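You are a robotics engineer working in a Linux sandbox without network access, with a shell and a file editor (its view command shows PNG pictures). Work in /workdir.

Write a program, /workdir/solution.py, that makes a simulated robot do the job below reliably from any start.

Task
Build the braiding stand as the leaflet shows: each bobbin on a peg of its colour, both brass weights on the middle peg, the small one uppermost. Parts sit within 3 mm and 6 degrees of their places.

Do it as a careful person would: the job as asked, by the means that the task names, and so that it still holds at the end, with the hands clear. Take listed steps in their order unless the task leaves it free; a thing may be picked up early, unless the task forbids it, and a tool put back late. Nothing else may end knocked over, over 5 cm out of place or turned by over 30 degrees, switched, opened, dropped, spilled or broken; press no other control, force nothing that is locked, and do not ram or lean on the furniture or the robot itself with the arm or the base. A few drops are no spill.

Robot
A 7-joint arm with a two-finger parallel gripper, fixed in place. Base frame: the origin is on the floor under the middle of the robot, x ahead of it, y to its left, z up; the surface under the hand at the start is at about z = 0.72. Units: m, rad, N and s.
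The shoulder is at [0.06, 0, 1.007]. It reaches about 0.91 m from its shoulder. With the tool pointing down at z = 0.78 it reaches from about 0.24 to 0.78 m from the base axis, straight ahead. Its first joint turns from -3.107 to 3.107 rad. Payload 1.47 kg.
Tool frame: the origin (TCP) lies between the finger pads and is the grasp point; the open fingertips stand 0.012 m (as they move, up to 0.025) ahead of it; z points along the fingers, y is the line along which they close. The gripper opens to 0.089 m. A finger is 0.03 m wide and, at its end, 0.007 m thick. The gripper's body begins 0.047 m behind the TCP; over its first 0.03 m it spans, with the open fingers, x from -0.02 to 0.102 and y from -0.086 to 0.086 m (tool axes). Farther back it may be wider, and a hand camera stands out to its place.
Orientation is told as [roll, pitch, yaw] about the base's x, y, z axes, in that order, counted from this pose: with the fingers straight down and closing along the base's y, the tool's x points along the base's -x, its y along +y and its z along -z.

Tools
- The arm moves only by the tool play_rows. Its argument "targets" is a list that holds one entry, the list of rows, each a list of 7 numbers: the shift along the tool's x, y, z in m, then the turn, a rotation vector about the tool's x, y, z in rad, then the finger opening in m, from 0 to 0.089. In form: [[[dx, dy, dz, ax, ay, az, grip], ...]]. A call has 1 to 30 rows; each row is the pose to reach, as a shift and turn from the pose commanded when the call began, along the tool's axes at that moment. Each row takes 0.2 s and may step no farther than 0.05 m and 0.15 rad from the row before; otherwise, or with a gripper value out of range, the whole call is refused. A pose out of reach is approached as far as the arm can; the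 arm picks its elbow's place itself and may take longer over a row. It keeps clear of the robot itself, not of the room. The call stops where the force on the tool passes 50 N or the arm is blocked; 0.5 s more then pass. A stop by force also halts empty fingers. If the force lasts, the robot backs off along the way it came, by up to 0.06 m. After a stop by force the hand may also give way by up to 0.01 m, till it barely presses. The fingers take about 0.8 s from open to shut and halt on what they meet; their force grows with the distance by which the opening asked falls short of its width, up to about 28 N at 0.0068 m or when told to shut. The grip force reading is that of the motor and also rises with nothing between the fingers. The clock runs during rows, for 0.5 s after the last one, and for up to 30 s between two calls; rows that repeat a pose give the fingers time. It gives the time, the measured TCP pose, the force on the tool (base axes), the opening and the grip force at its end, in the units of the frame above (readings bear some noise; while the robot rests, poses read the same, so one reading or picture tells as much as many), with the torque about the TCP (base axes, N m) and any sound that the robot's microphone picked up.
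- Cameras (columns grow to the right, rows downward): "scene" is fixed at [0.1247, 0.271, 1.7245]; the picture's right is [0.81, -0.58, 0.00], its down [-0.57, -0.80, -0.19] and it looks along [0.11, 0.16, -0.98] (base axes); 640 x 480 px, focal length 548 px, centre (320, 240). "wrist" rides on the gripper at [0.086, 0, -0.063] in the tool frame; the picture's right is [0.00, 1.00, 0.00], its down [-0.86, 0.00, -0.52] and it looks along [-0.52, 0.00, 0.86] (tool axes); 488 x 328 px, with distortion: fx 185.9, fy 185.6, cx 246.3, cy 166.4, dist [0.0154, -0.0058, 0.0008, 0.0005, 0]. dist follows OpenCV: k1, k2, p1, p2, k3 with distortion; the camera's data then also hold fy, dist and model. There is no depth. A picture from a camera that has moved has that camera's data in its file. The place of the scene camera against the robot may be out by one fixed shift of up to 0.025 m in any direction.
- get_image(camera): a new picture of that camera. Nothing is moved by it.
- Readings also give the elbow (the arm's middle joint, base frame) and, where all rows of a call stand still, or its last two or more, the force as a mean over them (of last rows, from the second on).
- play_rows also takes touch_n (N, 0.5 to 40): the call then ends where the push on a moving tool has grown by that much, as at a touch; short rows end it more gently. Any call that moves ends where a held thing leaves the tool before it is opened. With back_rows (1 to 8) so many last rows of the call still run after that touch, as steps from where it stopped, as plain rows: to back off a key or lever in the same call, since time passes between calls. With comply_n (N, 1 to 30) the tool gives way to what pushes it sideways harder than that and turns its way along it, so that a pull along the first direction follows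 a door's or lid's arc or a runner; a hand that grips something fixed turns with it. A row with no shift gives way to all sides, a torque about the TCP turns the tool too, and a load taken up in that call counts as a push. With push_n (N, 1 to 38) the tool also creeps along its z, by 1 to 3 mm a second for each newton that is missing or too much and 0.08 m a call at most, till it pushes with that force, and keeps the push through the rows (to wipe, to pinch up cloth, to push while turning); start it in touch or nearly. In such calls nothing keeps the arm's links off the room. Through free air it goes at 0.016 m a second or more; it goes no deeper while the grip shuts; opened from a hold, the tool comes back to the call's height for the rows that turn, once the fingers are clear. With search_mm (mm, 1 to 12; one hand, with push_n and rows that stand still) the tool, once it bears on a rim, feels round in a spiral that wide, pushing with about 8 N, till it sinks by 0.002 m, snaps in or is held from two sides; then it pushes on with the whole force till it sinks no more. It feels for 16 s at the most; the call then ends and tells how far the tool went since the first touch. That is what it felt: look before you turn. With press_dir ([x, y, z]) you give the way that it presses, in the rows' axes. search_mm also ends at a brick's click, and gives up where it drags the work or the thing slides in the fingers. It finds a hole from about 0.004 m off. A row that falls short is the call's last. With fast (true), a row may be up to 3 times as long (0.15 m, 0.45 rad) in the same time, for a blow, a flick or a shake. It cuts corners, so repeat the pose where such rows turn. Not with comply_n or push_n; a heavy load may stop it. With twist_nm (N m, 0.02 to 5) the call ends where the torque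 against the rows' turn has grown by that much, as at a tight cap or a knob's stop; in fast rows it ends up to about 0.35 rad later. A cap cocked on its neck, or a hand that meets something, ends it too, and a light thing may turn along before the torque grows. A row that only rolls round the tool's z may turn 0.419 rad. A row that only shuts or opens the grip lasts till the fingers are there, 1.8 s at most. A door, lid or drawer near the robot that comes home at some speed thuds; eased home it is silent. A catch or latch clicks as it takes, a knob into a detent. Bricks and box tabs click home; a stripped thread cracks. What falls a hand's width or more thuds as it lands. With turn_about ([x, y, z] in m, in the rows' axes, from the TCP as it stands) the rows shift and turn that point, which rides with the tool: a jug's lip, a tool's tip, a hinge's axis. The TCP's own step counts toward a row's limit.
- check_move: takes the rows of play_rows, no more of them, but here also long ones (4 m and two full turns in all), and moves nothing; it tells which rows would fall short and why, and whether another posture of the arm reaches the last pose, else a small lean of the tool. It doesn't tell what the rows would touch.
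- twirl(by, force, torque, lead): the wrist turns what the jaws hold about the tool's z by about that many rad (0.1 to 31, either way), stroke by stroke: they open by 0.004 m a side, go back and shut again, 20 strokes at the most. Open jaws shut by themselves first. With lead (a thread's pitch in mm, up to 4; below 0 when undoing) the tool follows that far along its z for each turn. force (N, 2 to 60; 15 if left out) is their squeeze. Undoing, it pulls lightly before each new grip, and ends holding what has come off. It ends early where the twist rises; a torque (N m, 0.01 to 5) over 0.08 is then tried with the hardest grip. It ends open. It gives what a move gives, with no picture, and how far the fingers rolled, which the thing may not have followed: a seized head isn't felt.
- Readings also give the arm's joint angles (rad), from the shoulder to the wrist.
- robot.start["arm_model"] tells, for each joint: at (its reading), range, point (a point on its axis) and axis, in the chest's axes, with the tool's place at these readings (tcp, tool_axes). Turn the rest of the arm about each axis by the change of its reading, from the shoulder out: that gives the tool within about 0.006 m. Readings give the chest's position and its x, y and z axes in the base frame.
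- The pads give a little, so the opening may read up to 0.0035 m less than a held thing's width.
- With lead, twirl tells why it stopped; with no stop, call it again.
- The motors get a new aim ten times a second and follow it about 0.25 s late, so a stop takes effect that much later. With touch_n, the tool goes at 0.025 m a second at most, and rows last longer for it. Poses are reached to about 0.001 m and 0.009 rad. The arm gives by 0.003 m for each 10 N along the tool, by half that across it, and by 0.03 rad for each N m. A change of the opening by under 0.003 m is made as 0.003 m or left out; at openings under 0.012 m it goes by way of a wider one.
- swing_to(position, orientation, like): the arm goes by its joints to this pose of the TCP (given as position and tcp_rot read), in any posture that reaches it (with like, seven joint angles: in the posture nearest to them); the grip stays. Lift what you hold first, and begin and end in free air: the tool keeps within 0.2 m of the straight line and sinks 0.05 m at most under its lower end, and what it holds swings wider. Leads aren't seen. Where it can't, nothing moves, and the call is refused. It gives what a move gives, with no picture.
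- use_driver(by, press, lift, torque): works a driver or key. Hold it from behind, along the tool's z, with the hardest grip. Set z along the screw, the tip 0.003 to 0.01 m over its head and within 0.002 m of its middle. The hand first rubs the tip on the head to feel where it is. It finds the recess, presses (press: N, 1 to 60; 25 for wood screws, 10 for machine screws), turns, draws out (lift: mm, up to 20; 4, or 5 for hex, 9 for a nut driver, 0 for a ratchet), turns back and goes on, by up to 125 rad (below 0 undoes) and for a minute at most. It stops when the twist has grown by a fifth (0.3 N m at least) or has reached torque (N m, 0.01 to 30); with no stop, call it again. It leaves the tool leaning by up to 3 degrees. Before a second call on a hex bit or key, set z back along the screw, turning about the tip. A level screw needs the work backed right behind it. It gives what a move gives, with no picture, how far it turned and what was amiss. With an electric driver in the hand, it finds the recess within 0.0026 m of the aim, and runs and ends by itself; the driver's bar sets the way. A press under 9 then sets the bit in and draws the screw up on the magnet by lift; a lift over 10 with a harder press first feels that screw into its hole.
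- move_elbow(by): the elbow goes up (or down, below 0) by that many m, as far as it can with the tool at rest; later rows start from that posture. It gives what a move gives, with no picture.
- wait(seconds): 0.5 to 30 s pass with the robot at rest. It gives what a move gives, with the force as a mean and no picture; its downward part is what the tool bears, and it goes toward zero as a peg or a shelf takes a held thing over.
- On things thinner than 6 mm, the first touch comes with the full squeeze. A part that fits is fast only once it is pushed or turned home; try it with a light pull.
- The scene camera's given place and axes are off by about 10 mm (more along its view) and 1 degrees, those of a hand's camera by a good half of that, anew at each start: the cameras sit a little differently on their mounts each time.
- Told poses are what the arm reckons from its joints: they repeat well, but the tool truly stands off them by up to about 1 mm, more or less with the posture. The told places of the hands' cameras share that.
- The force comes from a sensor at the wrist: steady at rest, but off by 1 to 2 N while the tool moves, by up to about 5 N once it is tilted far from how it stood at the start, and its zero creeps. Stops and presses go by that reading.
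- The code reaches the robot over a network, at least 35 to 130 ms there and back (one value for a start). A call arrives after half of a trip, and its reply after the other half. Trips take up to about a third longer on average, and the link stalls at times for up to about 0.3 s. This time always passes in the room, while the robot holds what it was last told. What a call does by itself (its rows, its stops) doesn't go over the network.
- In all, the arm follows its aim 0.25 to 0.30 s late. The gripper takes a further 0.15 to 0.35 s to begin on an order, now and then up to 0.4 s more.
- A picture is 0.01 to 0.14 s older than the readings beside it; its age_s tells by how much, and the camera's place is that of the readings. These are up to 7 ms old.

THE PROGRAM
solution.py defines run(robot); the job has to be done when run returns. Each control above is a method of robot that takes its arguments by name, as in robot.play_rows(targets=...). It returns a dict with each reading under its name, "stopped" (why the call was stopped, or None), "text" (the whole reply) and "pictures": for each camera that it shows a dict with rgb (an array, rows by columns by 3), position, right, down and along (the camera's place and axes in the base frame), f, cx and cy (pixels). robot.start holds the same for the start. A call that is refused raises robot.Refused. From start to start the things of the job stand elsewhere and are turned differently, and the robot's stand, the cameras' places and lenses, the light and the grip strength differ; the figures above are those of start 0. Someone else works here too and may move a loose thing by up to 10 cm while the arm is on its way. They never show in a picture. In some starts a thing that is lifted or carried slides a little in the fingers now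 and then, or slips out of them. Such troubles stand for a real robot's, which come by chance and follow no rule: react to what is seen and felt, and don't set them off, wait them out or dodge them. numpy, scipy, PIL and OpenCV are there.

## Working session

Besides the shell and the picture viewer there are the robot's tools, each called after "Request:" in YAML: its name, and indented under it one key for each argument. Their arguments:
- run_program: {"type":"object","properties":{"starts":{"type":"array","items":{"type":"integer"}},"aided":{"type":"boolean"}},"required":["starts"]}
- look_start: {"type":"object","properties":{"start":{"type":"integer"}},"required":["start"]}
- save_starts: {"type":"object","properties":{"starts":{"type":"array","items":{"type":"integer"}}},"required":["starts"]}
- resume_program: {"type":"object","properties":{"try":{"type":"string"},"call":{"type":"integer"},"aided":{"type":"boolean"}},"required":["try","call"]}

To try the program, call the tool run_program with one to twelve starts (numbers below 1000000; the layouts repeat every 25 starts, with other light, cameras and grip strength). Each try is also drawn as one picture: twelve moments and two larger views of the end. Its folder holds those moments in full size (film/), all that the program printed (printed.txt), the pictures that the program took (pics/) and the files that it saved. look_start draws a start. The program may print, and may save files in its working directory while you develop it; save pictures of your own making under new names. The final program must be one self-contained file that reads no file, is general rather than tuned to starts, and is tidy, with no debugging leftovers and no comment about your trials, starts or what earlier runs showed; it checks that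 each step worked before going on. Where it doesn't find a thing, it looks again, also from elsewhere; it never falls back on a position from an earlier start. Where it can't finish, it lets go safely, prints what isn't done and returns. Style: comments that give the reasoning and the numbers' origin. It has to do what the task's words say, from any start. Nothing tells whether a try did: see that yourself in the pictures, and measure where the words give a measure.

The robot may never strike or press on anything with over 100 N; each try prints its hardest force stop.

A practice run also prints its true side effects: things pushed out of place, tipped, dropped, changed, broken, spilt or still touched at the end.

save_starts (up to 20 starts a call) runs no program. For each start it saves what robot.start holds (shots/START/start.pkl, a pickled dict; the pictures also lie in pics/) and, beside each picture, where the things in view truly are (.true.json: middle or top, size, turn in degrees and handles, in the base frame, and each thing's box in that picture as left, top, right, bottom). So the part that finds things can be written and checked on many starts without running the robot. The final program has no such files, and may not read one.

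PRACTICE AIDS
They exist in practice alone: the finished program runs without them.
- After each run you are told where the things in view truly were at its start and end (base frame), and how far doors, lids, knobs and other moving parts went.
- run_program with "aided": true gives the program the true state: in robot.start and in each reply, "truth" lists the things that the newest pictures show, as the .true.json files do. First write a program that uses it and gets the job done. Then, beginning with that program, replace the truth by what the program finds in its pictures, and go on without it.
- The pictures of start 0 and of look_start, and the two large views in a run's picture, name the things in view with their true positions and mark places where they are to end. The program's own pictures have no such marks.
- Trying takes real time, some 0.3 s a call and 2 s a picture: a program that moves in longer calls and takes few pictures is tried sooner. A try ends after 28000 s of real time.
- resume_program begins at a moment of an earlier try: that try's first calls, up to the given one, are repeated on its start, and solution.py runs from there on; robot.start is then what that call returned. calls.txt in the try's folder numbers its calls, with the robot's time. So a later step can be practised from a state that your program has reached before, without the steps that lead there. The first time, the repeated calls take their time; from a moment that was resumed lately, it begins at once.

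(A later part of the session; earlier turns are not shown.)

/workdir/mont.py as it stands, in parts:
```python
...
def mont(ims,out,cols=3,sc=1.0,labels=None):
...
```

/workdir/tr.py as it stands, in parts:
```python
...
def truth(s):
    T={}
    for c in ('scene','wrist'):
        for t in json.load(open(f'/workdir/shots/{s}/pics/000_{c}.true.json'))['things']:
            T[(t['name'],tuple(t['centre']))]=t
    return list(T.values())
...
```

```bash
cd /workdir && ls && cat src/a_head.py src/d_arm.py
```

```text
arm0.py
arm1.py
geo.pkl
geo.py
mont.py
pics
runs
shots
solution.py
src
start0
tr.py
v
vis0.py
"""Build the braiding stand as its leaflet shows.

Order (leaflet): large weight, small weight, eight bobbins, four legs, top.

Everything is found with the wrist camera.  The base is a known pattern, so it
also serves to calibrate that camera's mount.  Each part is measured once more
in the fingers, right over its place, so that errors of the camera and of the
arm cancel; the last millimetre is felt along the chamfer of the fit.
Lengths are in m, angles in rad, forces in N, all in the robot's base frame.
"""
import itertools
from dataclasses import dataclass

import cv2
import numpy as np
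from scipy.optimize import least_squares
from scipy.spatial.transform import Rotation

UP = np.array([0.0, 0.0, 1.0])
TABLE = 0.72  # height of the table, from the robot's description


class Trouble(Exception):
    """A step did not work as planned."""


# ------------------------------------------------------------------ geometry

def turn(vector):
    return Rotation.from_rotvec(vector).as_matrix()


def turn_between(a, b):
    """Rotation vector (base axes) that takes the axes a to the axes b."""
    return Rotation.from_matrix(b @ a.T).as_rotvec()


def wrap(angle):
    return (angle + np.pi) % (2 * np.pi) - np.pi


def level(angle):
    """The level unit vector of that compass angle."""
    return np.array([np.cos(angle), np.sin(angle), 0.0])


def compass(vector):
    return np.arctan2(vector[1], vector[0])


def apart(a, b):
    """Distance between two points as seen from above."""
    return float(np.hypot(a[0] - b[0], a[1] - b[1]))


def at_height(point, z):
    return np.array([point[0], point[1], z])


class Pose:
    """A place p and axes R (as columns); a @ b is b, given in a's frame."""

    def __init__(self, p, R=np.eye(3)):
        self.p, self.R = np.array(p, float), np.array(R, float)

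    def __matmul__(self, other):
        return Pose(self.p + self.R @ other.p, self.R @ other.R)

    def inverse(self):
        return Pose(-self.R.T @ self.p, self.R.T)

    def out(self, points):
        return np.asarray(points) @ self.R.T + self.p

    def into(self, points):
        return (np.asarray(points) - self.p) @ self.R

    def shifted(self, by):
        return Pose(self.p + by, self.R)

    def nudged(self, step):
        """Shifted by step[:3] and turned by step[3:], both in its own axes."""
        return self @ Pose(step[:3], turn(step[3:]))

    def lean(self):
        """Angle of its z axis from the vertical."""
        return float(np.arccos(np.clip(self.R[2, 2], -1, 1)))


# ------------------------------------------------------------------- the arm

OPEN = 0.089  # widest opening
STRAIGHT_DOWN = np.diag([-1.0, 1.0, -1.0])  # tool axes at roll = pitch = yaw = 0


def tool_axes(heading, tilt):
    """Tool axes with the camera on the side `heading` and the fingers tilted that way."""
    x = np.cos(tilt) * level(heading) + np.sin(tilt) * UP
    z = np.sin(tilt) * level(heading) - np.cos(tilt) * UP
    return np.column_stack([x, np.cross(z, x), z])


def heading_of(axes):
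    return compass(axes[:, 1]) + np.pi / 2


def tip_ahead(opening):
    """How far the fingertips stand ahead of the TCP.

    They ride on links of 0.055 m, which gives the stated 0.012 m when open
    and 0.025 m when nearly shut.
    """
    return np.sqrt(0.055 ** 2 - (opening / 2 - 0.009) ** 2) - 0.030


class Arm:
    """Turns poses in the base frame into rows, and keeps the last readings."""

    def __init__(self, robot):
        self.robot = robot
        self.read(robot.start)
        self.aim = self.tool  # the pose last commanded
        self.grip = OPEN
        model = robot.start["arm_model"]
        self.shoulder = np.add(robot.start["chest position"], model["point"][1])

    def read(self, reply):
        axes = Rotation.from_euler("xyz", reply["tcp_rot"]).as_matrix() @ STRAIGHT_DOWN
        self.tool = Pose(reply["position"], axes)
        self.force = np.array(reply.get("mean force", reply["wrist_force"]), float)
        self.width = reply["gripper_width"]
        self.joints = np.array(reply["joint angles"])

    def rows(self, poses):
        steps = [self.aim.inverse() @ pose for pose in poses]
        return [[*s.p.tolist(), *Rotation.from_matrix(s.R).as_rotvec().tolist(), self.grip]
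                for s in steps]

    def play(self, poses, **options):
        """Go through the poses, 30 to a call.  Returns why it stopped, or None."""
        for first in range(0, len(poses), 30):
            part = poses[first:first + 30]
            reply = self.robot.play_rows(targets=[self.rows(part)], **options)
            self.read(reply)
            stopped, way = reply["stopped"], part[-1].p - self.aim.p
            if not stopped:
                self.aim = part[-1]
                continue
            if "row's line" in stopped and way @ way > 0:
                self.aim = self.aim.shifted(way * ((self.tool.p - self.aim.p) @ way) / (way @ way))
            else:
                self.aim = self.tool
            return stopped
        return None

    @staticmethod
    def line(start, goal, step=0.04):
        """Poses on a straight line, within the 0.05 m and 0.15 rad that a row may take."""
        spin = turn_between(start.R, goal.R)
        count = int(max(np.linalg.norm(goal.p - start.p) / step, np.linalg.norm(spin) / 0.13)) + 1
        return [Pose(start.p + (goal.p - start.p) * k, turn(spin * k) @ start.R)
                for k in np.arange(1, count + 1) / count]

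    def shift(self, by, step=0.04, still=0, **options):
        """Shift the commanded pose; two or more still rows give a mean force."""
        goal = self.aim.shifted(by)
        return self.play(self.line(self.aim, goal, step) + [goal] * still, **options)

    def reach(self, goal, step=0.04, still=0, **options):
        """Go straight to goal, making up for how far the tool stands off its aim."""
        self.aim = self.tool
        return self.play(self.line(self.aim, goal, step) + [goal] * still, **options)

        self.grip = float(np.clip(opening, 0.0, OPEN))
        self.play([self.aim])

    def azimuth(self, point):
        return compass(point - self.shoulder)

    def radius(self, point):
        return apart(point, self.shoulder)

    def arc(self, start, goal):
        """Poses on an arc round the shoulder.

        The last joint's angle is about azimuth less heading and ends at half a
        turn, so the heading is counted from the azimuth and never passes that.
        """
        def polar(pose):
            azimuth = self.azimuth(pose.p)
            twist = wrap(heading_of(pose.R) - azimuth)
            rest = turn_between(STRAIGHT_DOWN, turn(-heading_of(pose.R) * UP + np.pi * UP) @ pose.R)
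            return np.r_[self.radius(pose.p), azimuth, pose.p[2], twist, rest]

        a, b = polar(start), polar(goal)
        if abs(a[3]) > 2 and a[3] * self.joints[6] > 0:
            a[3] -= 2 * np.pi * np.sign(a[3])
        d = b - a
        length = np.linalg.norm([d[0], d[1] * max(a[0], b[0]), d[2]])
        count = int(max(length / 0.04, (abs(d[1] + d[3]) + np.linalg.norm(d[4:])) / 0.13)) + 1
        return [Pose(at_height(self.shoulder + v[0] * level(v[1]), v[2]),
                     turn((v[1] + v[3] - np.pi) * UP) @ turn(v[4:]) @ STRAIGHT_DOWN)
                for v in (a + d * k / count for k in range(1, count + 1))]
```

```bash
cd /workdir && cat src/collect.py vis0.py geo.py tr.py mont.py
```

```text
import pickle
def run(robot):
    a=Arm(robot); log=[]; T={}
    def look(tag):
        d=robot.get_image(camera='wrist'); log.append(dict(tag=tag,pic=d['pictures']['wrist'],p=a.tool.p,R=a.tool.R,w=a.width,q=a.joints,truth=d['truth']))
    def go(p,h,t):
        a.aim=a.tool; g=Pose(p,tool_axes(h,t)); s=a.play(a.arc(a.aim,g)); print(np.round(p,3),round(h-a.azimuth(p),2),((a.tool.p-p)*1e3).round(1),a.joints,a.force,s)
    T=robot.start['truth']
    g=lambda n:[np.array(t['centre']) for t in T if n in t['name']]
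    b=g('base')[0]; az=a.azimuth(b)
    for d in (.6,0,-.6):
        go(at_height(a.shoulder+.45*level(az+d),1.03),az+d,.54); look('survey')
    for d in (-1.6,1.6):
        go(at_height(b-.03*level(az+d),.98),az+d,.44); look('cal')
    go(at_height(b,.96),az,0); look('cal')
    c=np.mean(g('leg'),0); h=a.azimuth(c)
    go(at_height(c-.06*level(h),.97),h,.54); look('legs')
    c=g('top')[0]; h=a.azimuth(c)
    go(at_height(c-.05*level(h),.97),h,.44); a.reach(Pose(at_height(a.tool.p,.85),a.tool.R),touch_n=10); look('top'); a.shift(UP*.12)
    a.grip=.05
    for c in g('large')+g('small')+g('bobbin')[::3]:
        h=a.azimuth(c); r=a.radius(c)
        if r>.75: continue
        if r<.42: h-=min(2.0,(.42-r)*15)
        go(at_height(c,.97),h,.44); a.reach(Pose(at_height(c-.025*level(h),.81),a.tool.R)); print('   ',a.joints); look('part'); a.shift(UP*.16)
    pickle.dump(log,open('log.pkl','wb'))
import numpy as np, cv2
from scipy.spatial.transform import Rotation as Rot
from scipy.optimize import least_squares
class View:
    def __init__(s,P):
        s.rgb=np.asarray(P['rgb']); s.img=s.rgb.astype(np.float32)
        A=np.column_stack([P['right'],P['down'],P['along']]).astype(float)
        u,_,vt=np.linalg.svd(A); s.A0=u@vt; s.p0=np.array(P['position'],float)
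        s.f=np.array([P['f'],P.get('fy',P['f'])]); s.c=np.array([P['cx'],P['cy']])
        s.k=np.array(P.get('dist',np.zeros(5)),float); s.mount(np.zeros(7))
    def mount(s,m):
        s.p=s.p0+s.A0@m[:3]; s.A=s.A0@Rot.from_rotvec(m[3:6]).as_matrix(); s.zoom=1+m[6]
    def project(s,X):
        d=(np.asarray(X)-s.p)@s.A; z=np.maximum(d[...,2],1e-3); x=d[...,0]/z;y=d[...,1]/z
        r2=np.minimum(x*x+y*y,4.); k1,k2,p1,p2,k3=s.k; g=1+r2*(k1+r2*(k2+r2*k3))
        return np.stack([x*g+2*p1*x*y+p2*(r2+2*x*x),y*g+p1*(r2+2*y*y)+2*p2*x*y],-1)*s.f*s.zoom+s.c
    def sample(s,uv,img=None):
        img=s.img if img is None else img
        uv=uv.astype(np.float32); sh=uv.shape[:-1]
        if uv.ndim==2: uv=uv[None]
        return cv2.remap(img,uv[...,0],uv[...,1],cv2.INTER_CUBIC,borderMode=cv2.BORDER_REPLICATE).reshape(*sh,-1)
    def ortho(s,c,half,res):
        g=np.arange(-half,half+res/2,res); X=np.stack([c[0]+g[None,:]+0*g[:,None],c[1]-g[:,None]+0*g[None,:],np.full((len(g),)*2,c[2])],-1)
        return s.sample(s.project(X))
def circle(c,r,n=32,axes=None):
    a=np.arange(n)*2*np.pi/n; U=np.column_stack([np.cos(a),np.sin(a),0*a]); T=np.column_stack([-np.sin(a),np.cos(a),0*a])
    if axes is not None: U=U@axes.T;T=T@axes.T
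    return c+r*U,T
def edges(v,X,T,reach):
    uv=v.project(X); t=v.project(X+1e-4*T)-uv; t/=np.linalg.norm(t,axis=1,keepdims=True)+1e-12
    n=np.column_stack([t[:,1],-t[:,0]]); s=np.arange(-reach-1,reach+1.01,.25)
    pr=sum(v.sample(uv[:,None]+s[None,:,None]*n[:,None]+k*t[:,None]) for k in (-.7,0,.7))/3
    g=np.linalg.norm(pr[:,8:]-pr[:,:-8],axis=2); s=s[4:-4]
    i=g.argmax(1); j=np.clip(i,2,len(s)-3); k=np.arange(len(X))
    a,b,c=g[k,j-2],g[k,j],g[k,j+2]; off=s[j]+.5*np.clip(.5*(a-c)/np.minimum(a-2*b+c,-1e-6),-1,1)
    H,W=v.img.shape[:2]
    ok=(i==j)&(b>12)&(uv>3).all(1)&(uv<[W-4,H-4]).all(1)
    return uv+off[:,None]*n,n,ok
from vis0 import *; from mont import *; import pickle
L=pickle.load(open('runs/004_start0/log.pkl','rb'))
V=[View(l['pic']) for l in L if l['cam']=='wrist'][:6]
def pegs(x):
    cx,cy,yaw,z,R,r,Rs,rs,half,b=x[:10]
    return [np.array([cx+R*np.cos(a),cy+R*np.sin(a),z]) for k in range(4) for a in (yaw+k*np.pi/2-b,yaw+k*np.pi/2+b)]
def model(x):
    cx,cy,yaw,z,R,r,Rs,rs,half,b=x[:10]; out=[circle(p,r,32) for p in pegs(x)]
    for k in range(4):
        a=yaw+np.pi/4+k*np.pi/2; out.append(circle(np.array([cx+Rs*np.cos(a),cy+Rs*np.sin(a),z]),rs,16))
    for k in range(4):
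        a=yaw+k*np.pi/2; u=np.array([np.cos(a),np.sin(a),0]);t=np.array([-u[1],u[0],0])
        out.append((np.array([cx,cy,z])+half*u+np.linspace(-.09,.09,20)[:,None]*t,np.tile(t,(20,1))))
    return np.vstack([o[0] for o in out]),np.vstack([o[1] for o in out])
x=np.r_[.282,.475,np.radians(-44),.746,.084,.02,.059,.006,.102,.41,np.zeros(7),np.zeros(6*len(V))]
def setv(x):
    for i,v in enumerate(V): v.mount(x[10:17]+np.r_[x[17+6*i:23+6*i],0])
for reach in (7,5,3,2,2,2):
    setv(x); X,T=model(x); E=[edges(v,X,T,reach) for v in V]
    def res(x):
        setv(x); X,_=model(x)
        return np.concatenate([((v.project(X)-e[0])*e[1]).sum(1)[e[2]] for v,e in zip(V,E)]+[x[17:]/np.tile([.001]*3+[.002]*3,len(V))*.3,[x[16]*10]])
    r=least_squares(res,x,loss='cauchy',f_scale=reach/7,x_scale=.001); x=r.x
print(np.median(np.abs(r.fun)),x[:10].round(5),np.degrees(x[9]),(x[10:17]*1e3).round(2))
print((x[17:].reshape(-1,6)*1e3).round(2)); setv(x)
pickle.dump(x,open('geo.pkl','wb'))
P=pegs(x)
# peg tops: circle fit across views
for name,pts,z0 in (('peg',P,.768),('mid',[np.array([x[0],x[1],0])],.774)):
  y=np.array([z0,.004])
  def m(y): 
    o=[circle(np.array([*p[:2],y[0]]),y[1],16) for p in pts]; return np.vstack([a[0] for a in o]),np.vstack([a[1] for a in o])
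  for reach in (3,2,2):
    X,T=m(y);E=[edges(v,X,T,reach) for v in V[2:5]]
    y=least_squares(lambda y:np.concatenate([((v.project(m(y)[0])-e[0])*e[1]).sum(1)[e[2]] for v,e in zip(V[2:5],E)]),y,loss='cauchy',f_scale=.3,x_scale=.001).x
  print(name,y)
mount=x[10:17]
V=[View(l['pic']) for l in L if l['cam']=='wrist']
for v in V: v.mount(mount)
def fit(name,m,y,VV,reaches=(5,3,2,2)):
  y=np.array(y,float)
  for reach in reaches:
    X,T=m(y);E=[edges(v,X,T,reach) for v in VV]
    r=least_squares(lambda y:np.concatenate([((v.project(m(y)[0])-e[0])*e[1]).sum(1)[e[2]] for v,e in zip(VV,E)]),y,loss='cauchy',f_scale=reach/7,x_scale=.001);y=r.x
  print(name,y.round(5),np.median(np.abs(r.fun))); return y
def cat(o): return np.vstack([a[0] for a in o]),np.vstack([a[1] for a in o])
fit('top',lambda y:cat([circle(y[:3],y[3],64),circle(y[:3],y[4],32)]+[circle(y[:3]+y[5]*np.array([np.cos(y[7]+k*np.pi/2),np.sin(y[7]+k*np.pi/2),0]),y[6],16) for k in range(4)]),[.017,.564,.752,.081,.027,.0594,.006,np.radians(-31+45)],[V[1],V[9],V[10],V[11]])
fit('bobbin',lambda y:cat([circle(y[:3],y[3],32),circle(y[:3],y[4],16)]),[.39,.319,.756,.017,.0045],[V[3],V[4],V[13],V[14],V[15]],(3,2,2))
fit('large',lambda y:cat([circle(y[:3],y[3],32),circle(y[:3],y[4],16)]),[.132,.376,.733,.02,.004],[V[1],V[4],V[13]],(3,2,2))
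ims=[]
for i in (7,8,9,6,10,1):
    o=np.clip(V[i].ortho([.18,.667,.914],.07,.0003),0,255).astype(np.uint8)
    for p in ([.138,.65],[.158,.707],[.202,.627],[.222,.684]): cv2.circle(o,(int((p[0]-.11)/.0003),int((.737-p[1])/.0003)),19,(255,0,0),1)
    ims.append(o)
mont(ims,'v/a.jpg',3)
import json,numpy as np,pickle
def truth(s):
    T={}
    for c in ('scene','wrist'):
        for t in json.load(open(f'/workdir/shots/{s}/pics/000_{c}.true.json'))['things']:
            T[(t['name'],tuple(t['centre']))]=t
    return list(T.values())
def start(s): return pickle.load(open(f'/workdir/shots/{s}/start.pkl','rb'))
import sys,cv2,numpy as np
def mont(ims,out,cols=3,sc=1.0,labels=None):
    ims=[cv2.resize(i,None,fx=sc,fy=sc,interpolation=cv2.INTER_CUBIC) if sc!=1 else i.copy() for i in ims]
    H=max(i.shape[0] for i in ims);W=max(i.shape[1] for i in ims)
    rows=(len(ims)+cols-1)//cols
    M=np.zeros((rows*H,cols*W,3),np.uint8)
    for k,i in enumerate(ims):
        i=np.ascontiguousarray(i)
        cv2.putText(i,str(k if labels is None else labels[k]),(3,13),0,.45,(255,0,255),1)
        M[k//cols*H:k//cols*H+i.shape[0],k%cols*W:k%cols*W+i.shape[1]]=i
    cv2.imwrite(out,M[:,:,::-1],[1,93])
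```

```bash
cd /workdir && python -c "
import pickle,numpy as np
from mont import *
L=pickle.load(open('runs/011_start1/log.pkl','rb'))
mont([l['pic']['rgb'] for l in L][:12],'v/a.jpg',3,1.0,[l['tag'] for l in L])
print(len(L)); print(L[0]['pic'].keys()); print(L[3]['truth'][:3])
"
```

```text
13
dict_keys(['position', 'right', 'down', 'along', 'f', 'cx', 'cy', 'fy', 'dist', 'model', 'age_s', 'rgb'])
[{'name': 'braiding stand base', 'centre': [0.392, 0.357, 0.747], 'size': [0.204, 0.204, 0.054], 'yaw': -45.0, 'tilt': 0, 'foot_top_z': [0.72, 0.774]}, {'name': 'large counterweight', 'centre': [0.194, 0.31, 0.726], 'size': [0.04, 0.04, 0.013], 'yaw': -118.0, 'tilt': 0, 'foot_top_z': [0.72, 0.733]}, {'name': 'small counterweight', 'centre': [0.489, 0.097, 0.726], 'size': [0.029, 0.029, 0.013], 'yaw': 156.0, 'tilt': 0, 'foot_top_z': [0.72, 0.733]}]
```

View /workdir/v/a.jpg

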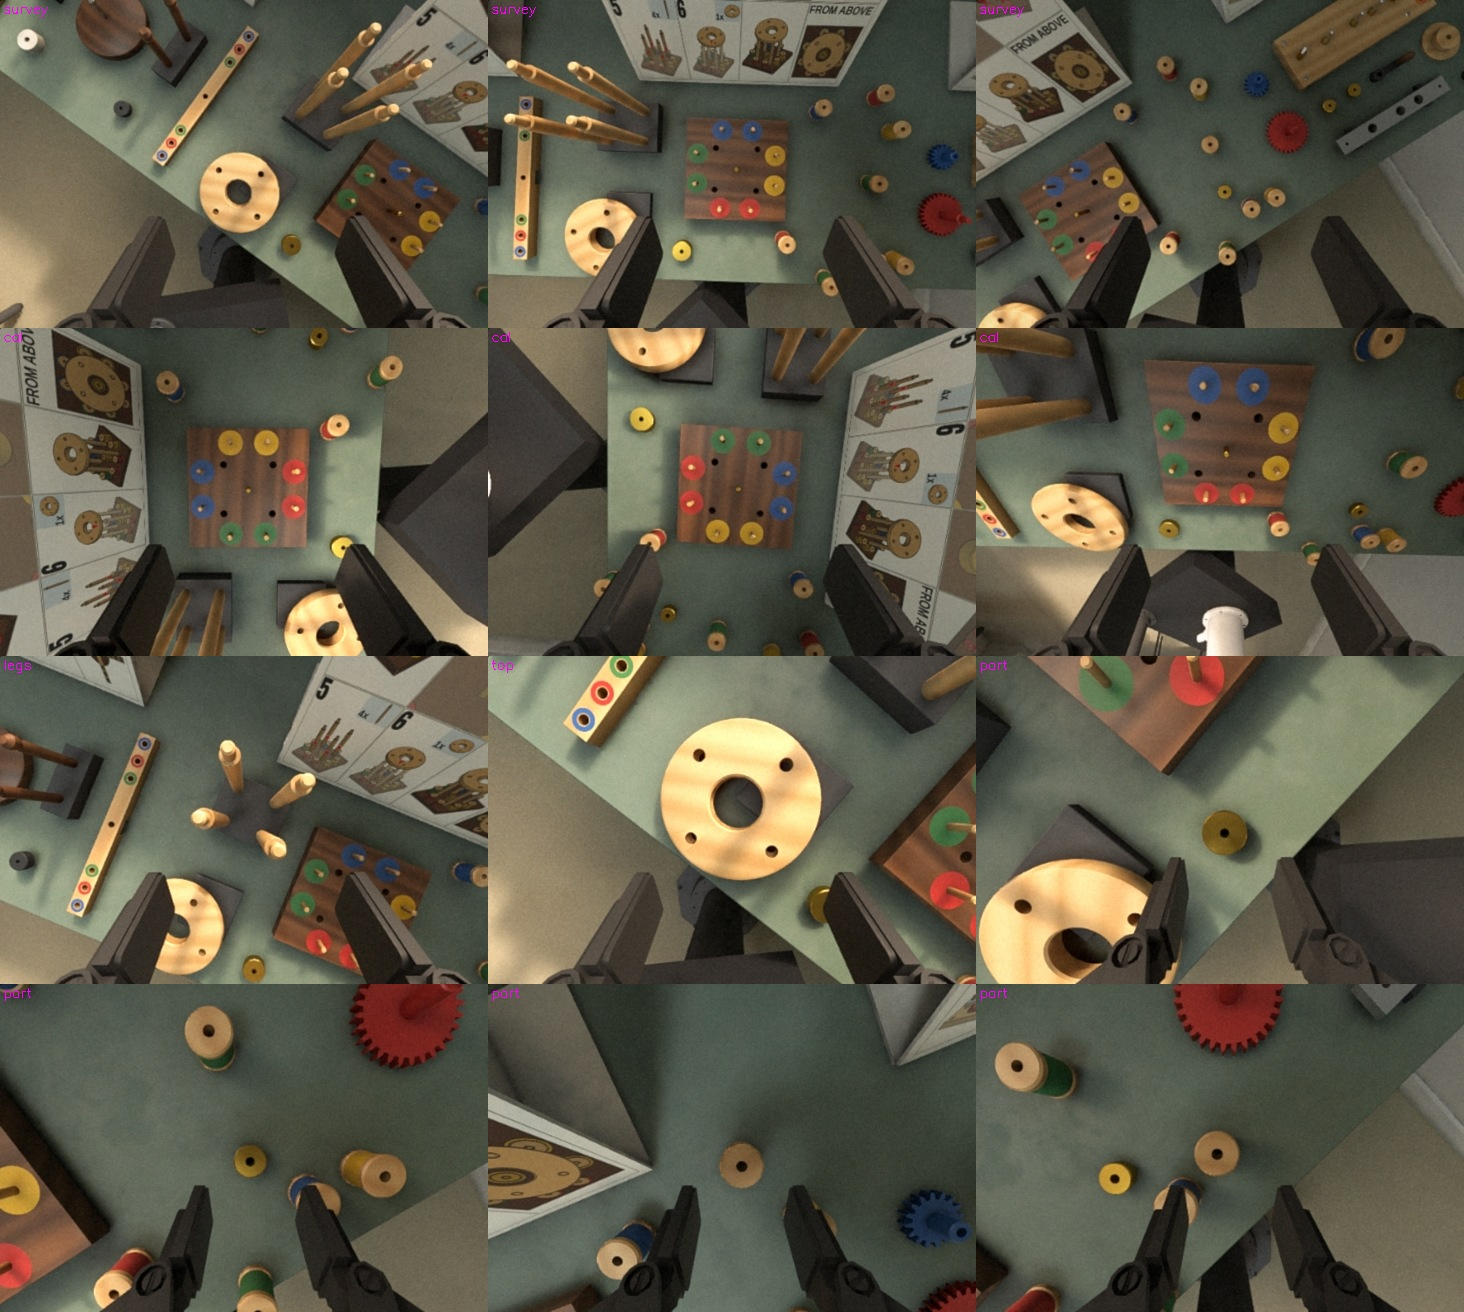

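```bash
cd /workdir && python -c "
import pickle,numpy as np
from mont import *
ims=[];lab=[]
for s in (2,4,13,18,31,44,45):
    L=pickle.load(open(f'runs/011_start{s}/log.pkl','rb'))
    for i in (1,2,6): ims.append(L[i]['pic']['rgb']);lab.append(s)
mont(ims,'v/a.jpg',3,.85,lab)
"
```

```text
(no output)
```

View /workdir/v/a.jpg

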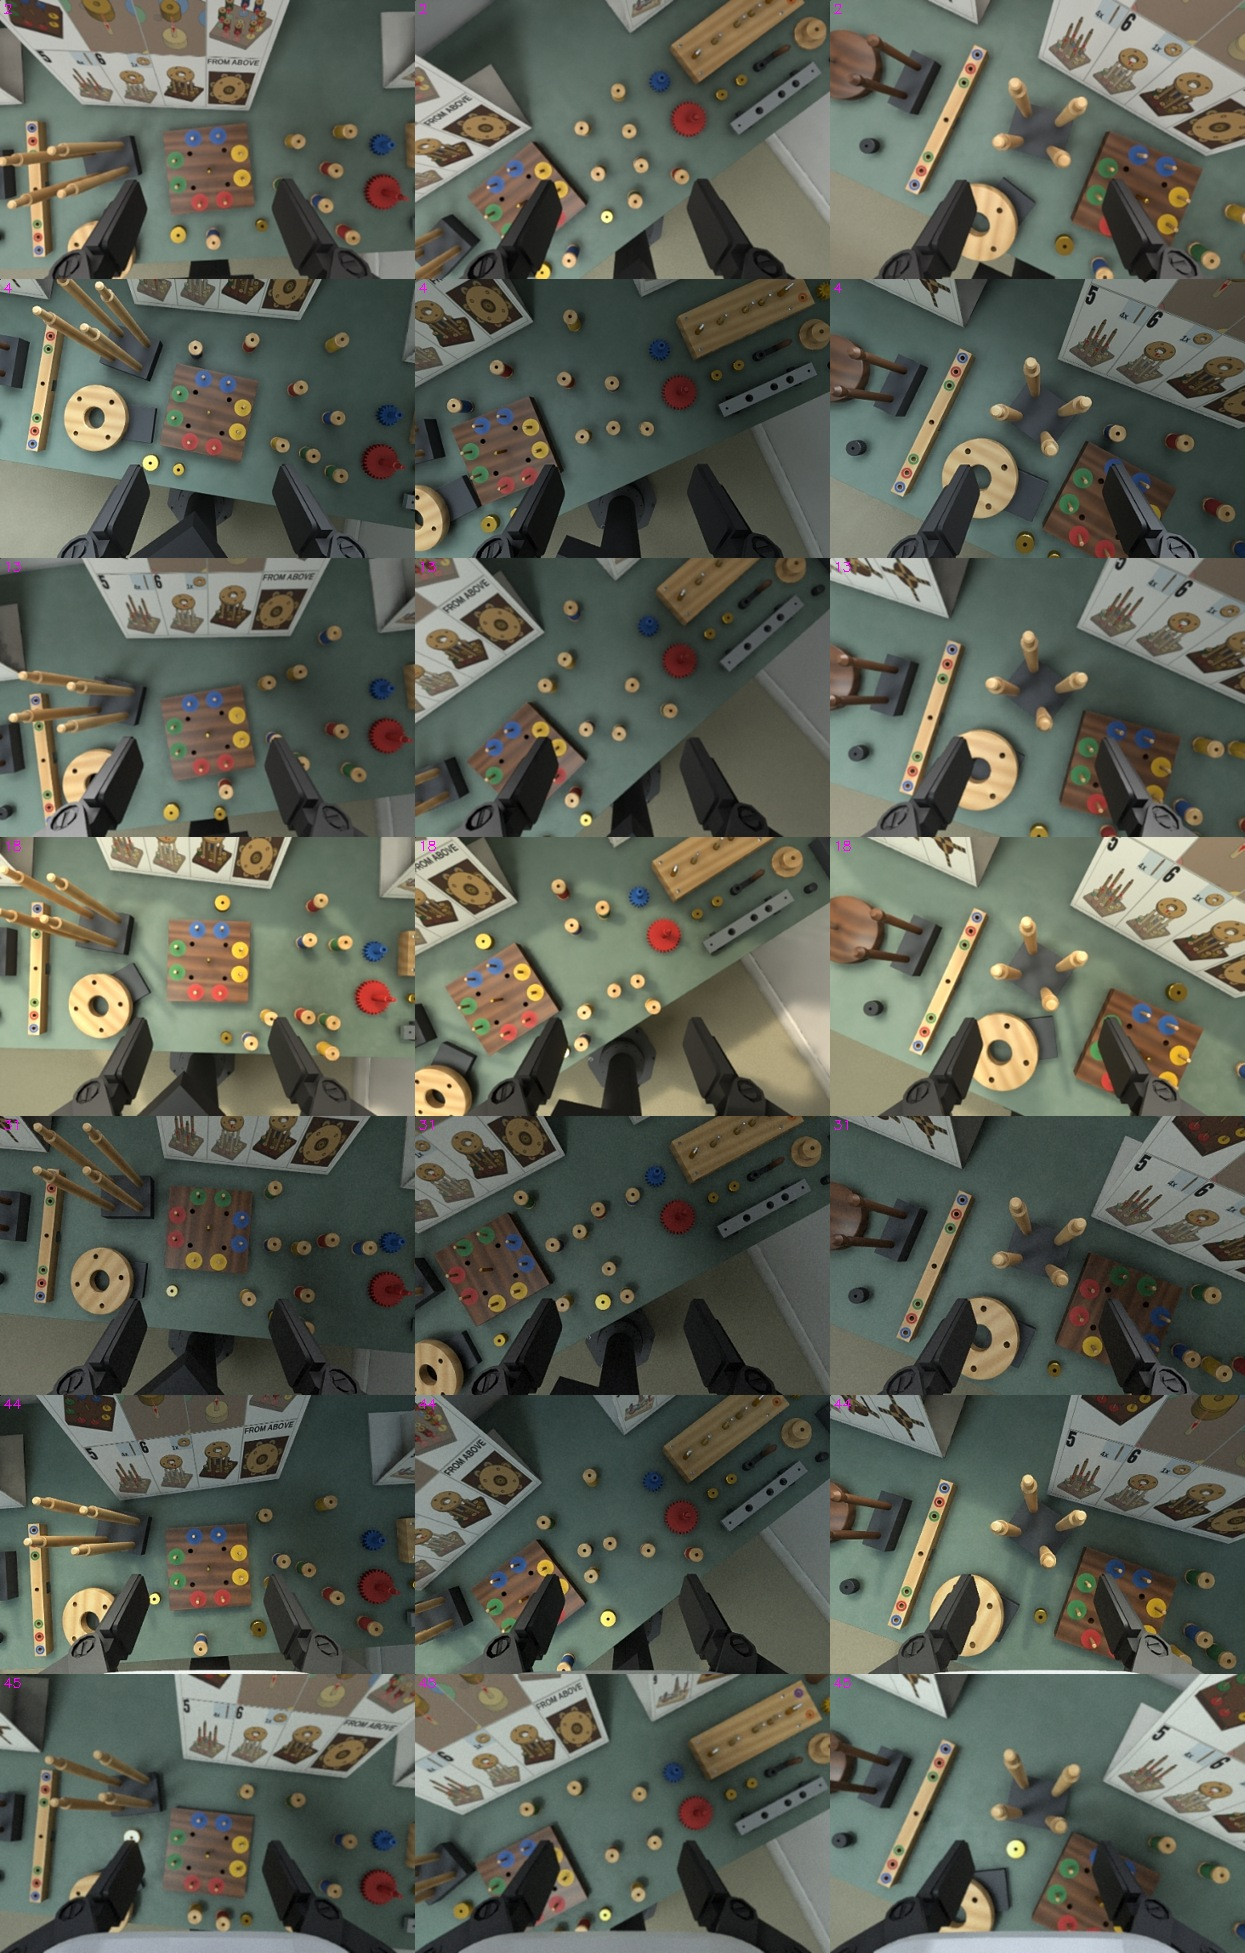

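```bash
cd /workdir && python -c "
from tr import *
import collections
N=collections.defaultdict(list)
for s in range(25):
    T=truth(s); b=[t for t in T if t['name']=='braiding stand base']
    P=[np.array(t['centre'][:2]) for t in T if t['name'].endswith('bobbin') or 'counterweight' in t['name']]
    for t in T:
        N[t['name']].append((s,t['size'],t['foot_top_z'],t['tilt'],min(np.linalg.norm(p-t['centre'][:2]) for p in P),np.linalg.norm(np.subtract(b[0]['centre'],t['centre'])[:2]),(t['yaw']-b[0]['yaw'])%90))
for k,v in N.items():
    print(k,len(v),np.min([a[1] for a in v],0),np.max([a[1] for a in v],0),'top',max(a[2][1] for a in v),'tilt',min(a[3] for a in v),max(a[3] for a in v),'dpart %.3f'%min(a[4] for a in v),'dbase %.2f %.2f'%(min(a[5] for a in v),max(a[5] for a in v)))
print([t for t in truth(0) if 'leaflet' in t['name']])
"
```

```text
braiding stand base 25 [0.204 0.204 0.054] [0.204 0.204 0.054] top 0.774 tilt 0 0 dpart 0.143 dbase 0.00 0.00
large counterweight 25 [0.04  0.04  0.013] [0.04  0.04  0.013] top 0.733 tilt 0 0 dpart 0.000 dbase 0.16 0.34
small counterweight 25 [0.029 0.029 0.013] [0.029 0.029 0.013] top 0.733 tilt 0 0 dpart 0.000 dbase 0.15 0.33
red braiding bobbin 50 [0.034 0.034 0.036] [0.034 0.034 0.036] top 0.756 tilt 0 0 dpart 0.000 dbase 0.15 0.43
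yellow braiding bobbin 50 [0.034 0.034 0.036] [0.034 0.034 0.036] top 0.756 tilt 0 0 dpart 0.000 dbase 0.15 0.38
blue braiding bobbin 50 [0.034 0.034 0.036] [0.034 0.034 0.036] top 0.756 tilt 0 0 dpart 0.000 dbase 0.14 0.39
green braiding bobbin 50 [0.034 0.034 0.036] [0.034 0.034 0.036] top 0.756 tilt 0 0 dpart 0.000 dbase 0.16 0.42
braiding stand leg 100 [0.019 0.019 0.186] [0.019 0.019 0.186] top 0.914 tilt 0 0 dpart 0.078 dbase 0.16 0.34
braiding stand top 25 [0.162 0.162 0.018] [0.162 0.162 0.018] top 0.768 tilt 0 10 dpart 0.154 dbase 0.25 0.34
[]
```

```bash
cd /workdir && python -c "
import json
d=json.load(open('shots/0/pics/000_scene.true.json')); print(d.keys()); print({k:v for k,v in d.items() if k!='things'})
"; grep -rl -i leaflet runs/011_start1 shots/0 start0 | head; ls runs/011_start1 runs | head -50
```

```text
dict_keys(['time_s', 'things'])
{'time_s': 0.0}
runs/011_start1/solution.py
runs:
002_start1
004_start0
005_start0
006_start0
007_start0
008_start0
011_start1
011_start13
011_start18
011_start2
011_start31
011_start4
011_start44
011_start45

runs/011_start1:
calls.txt
film
film.png
log.pkl
pics
printed.txt
solution.py
```

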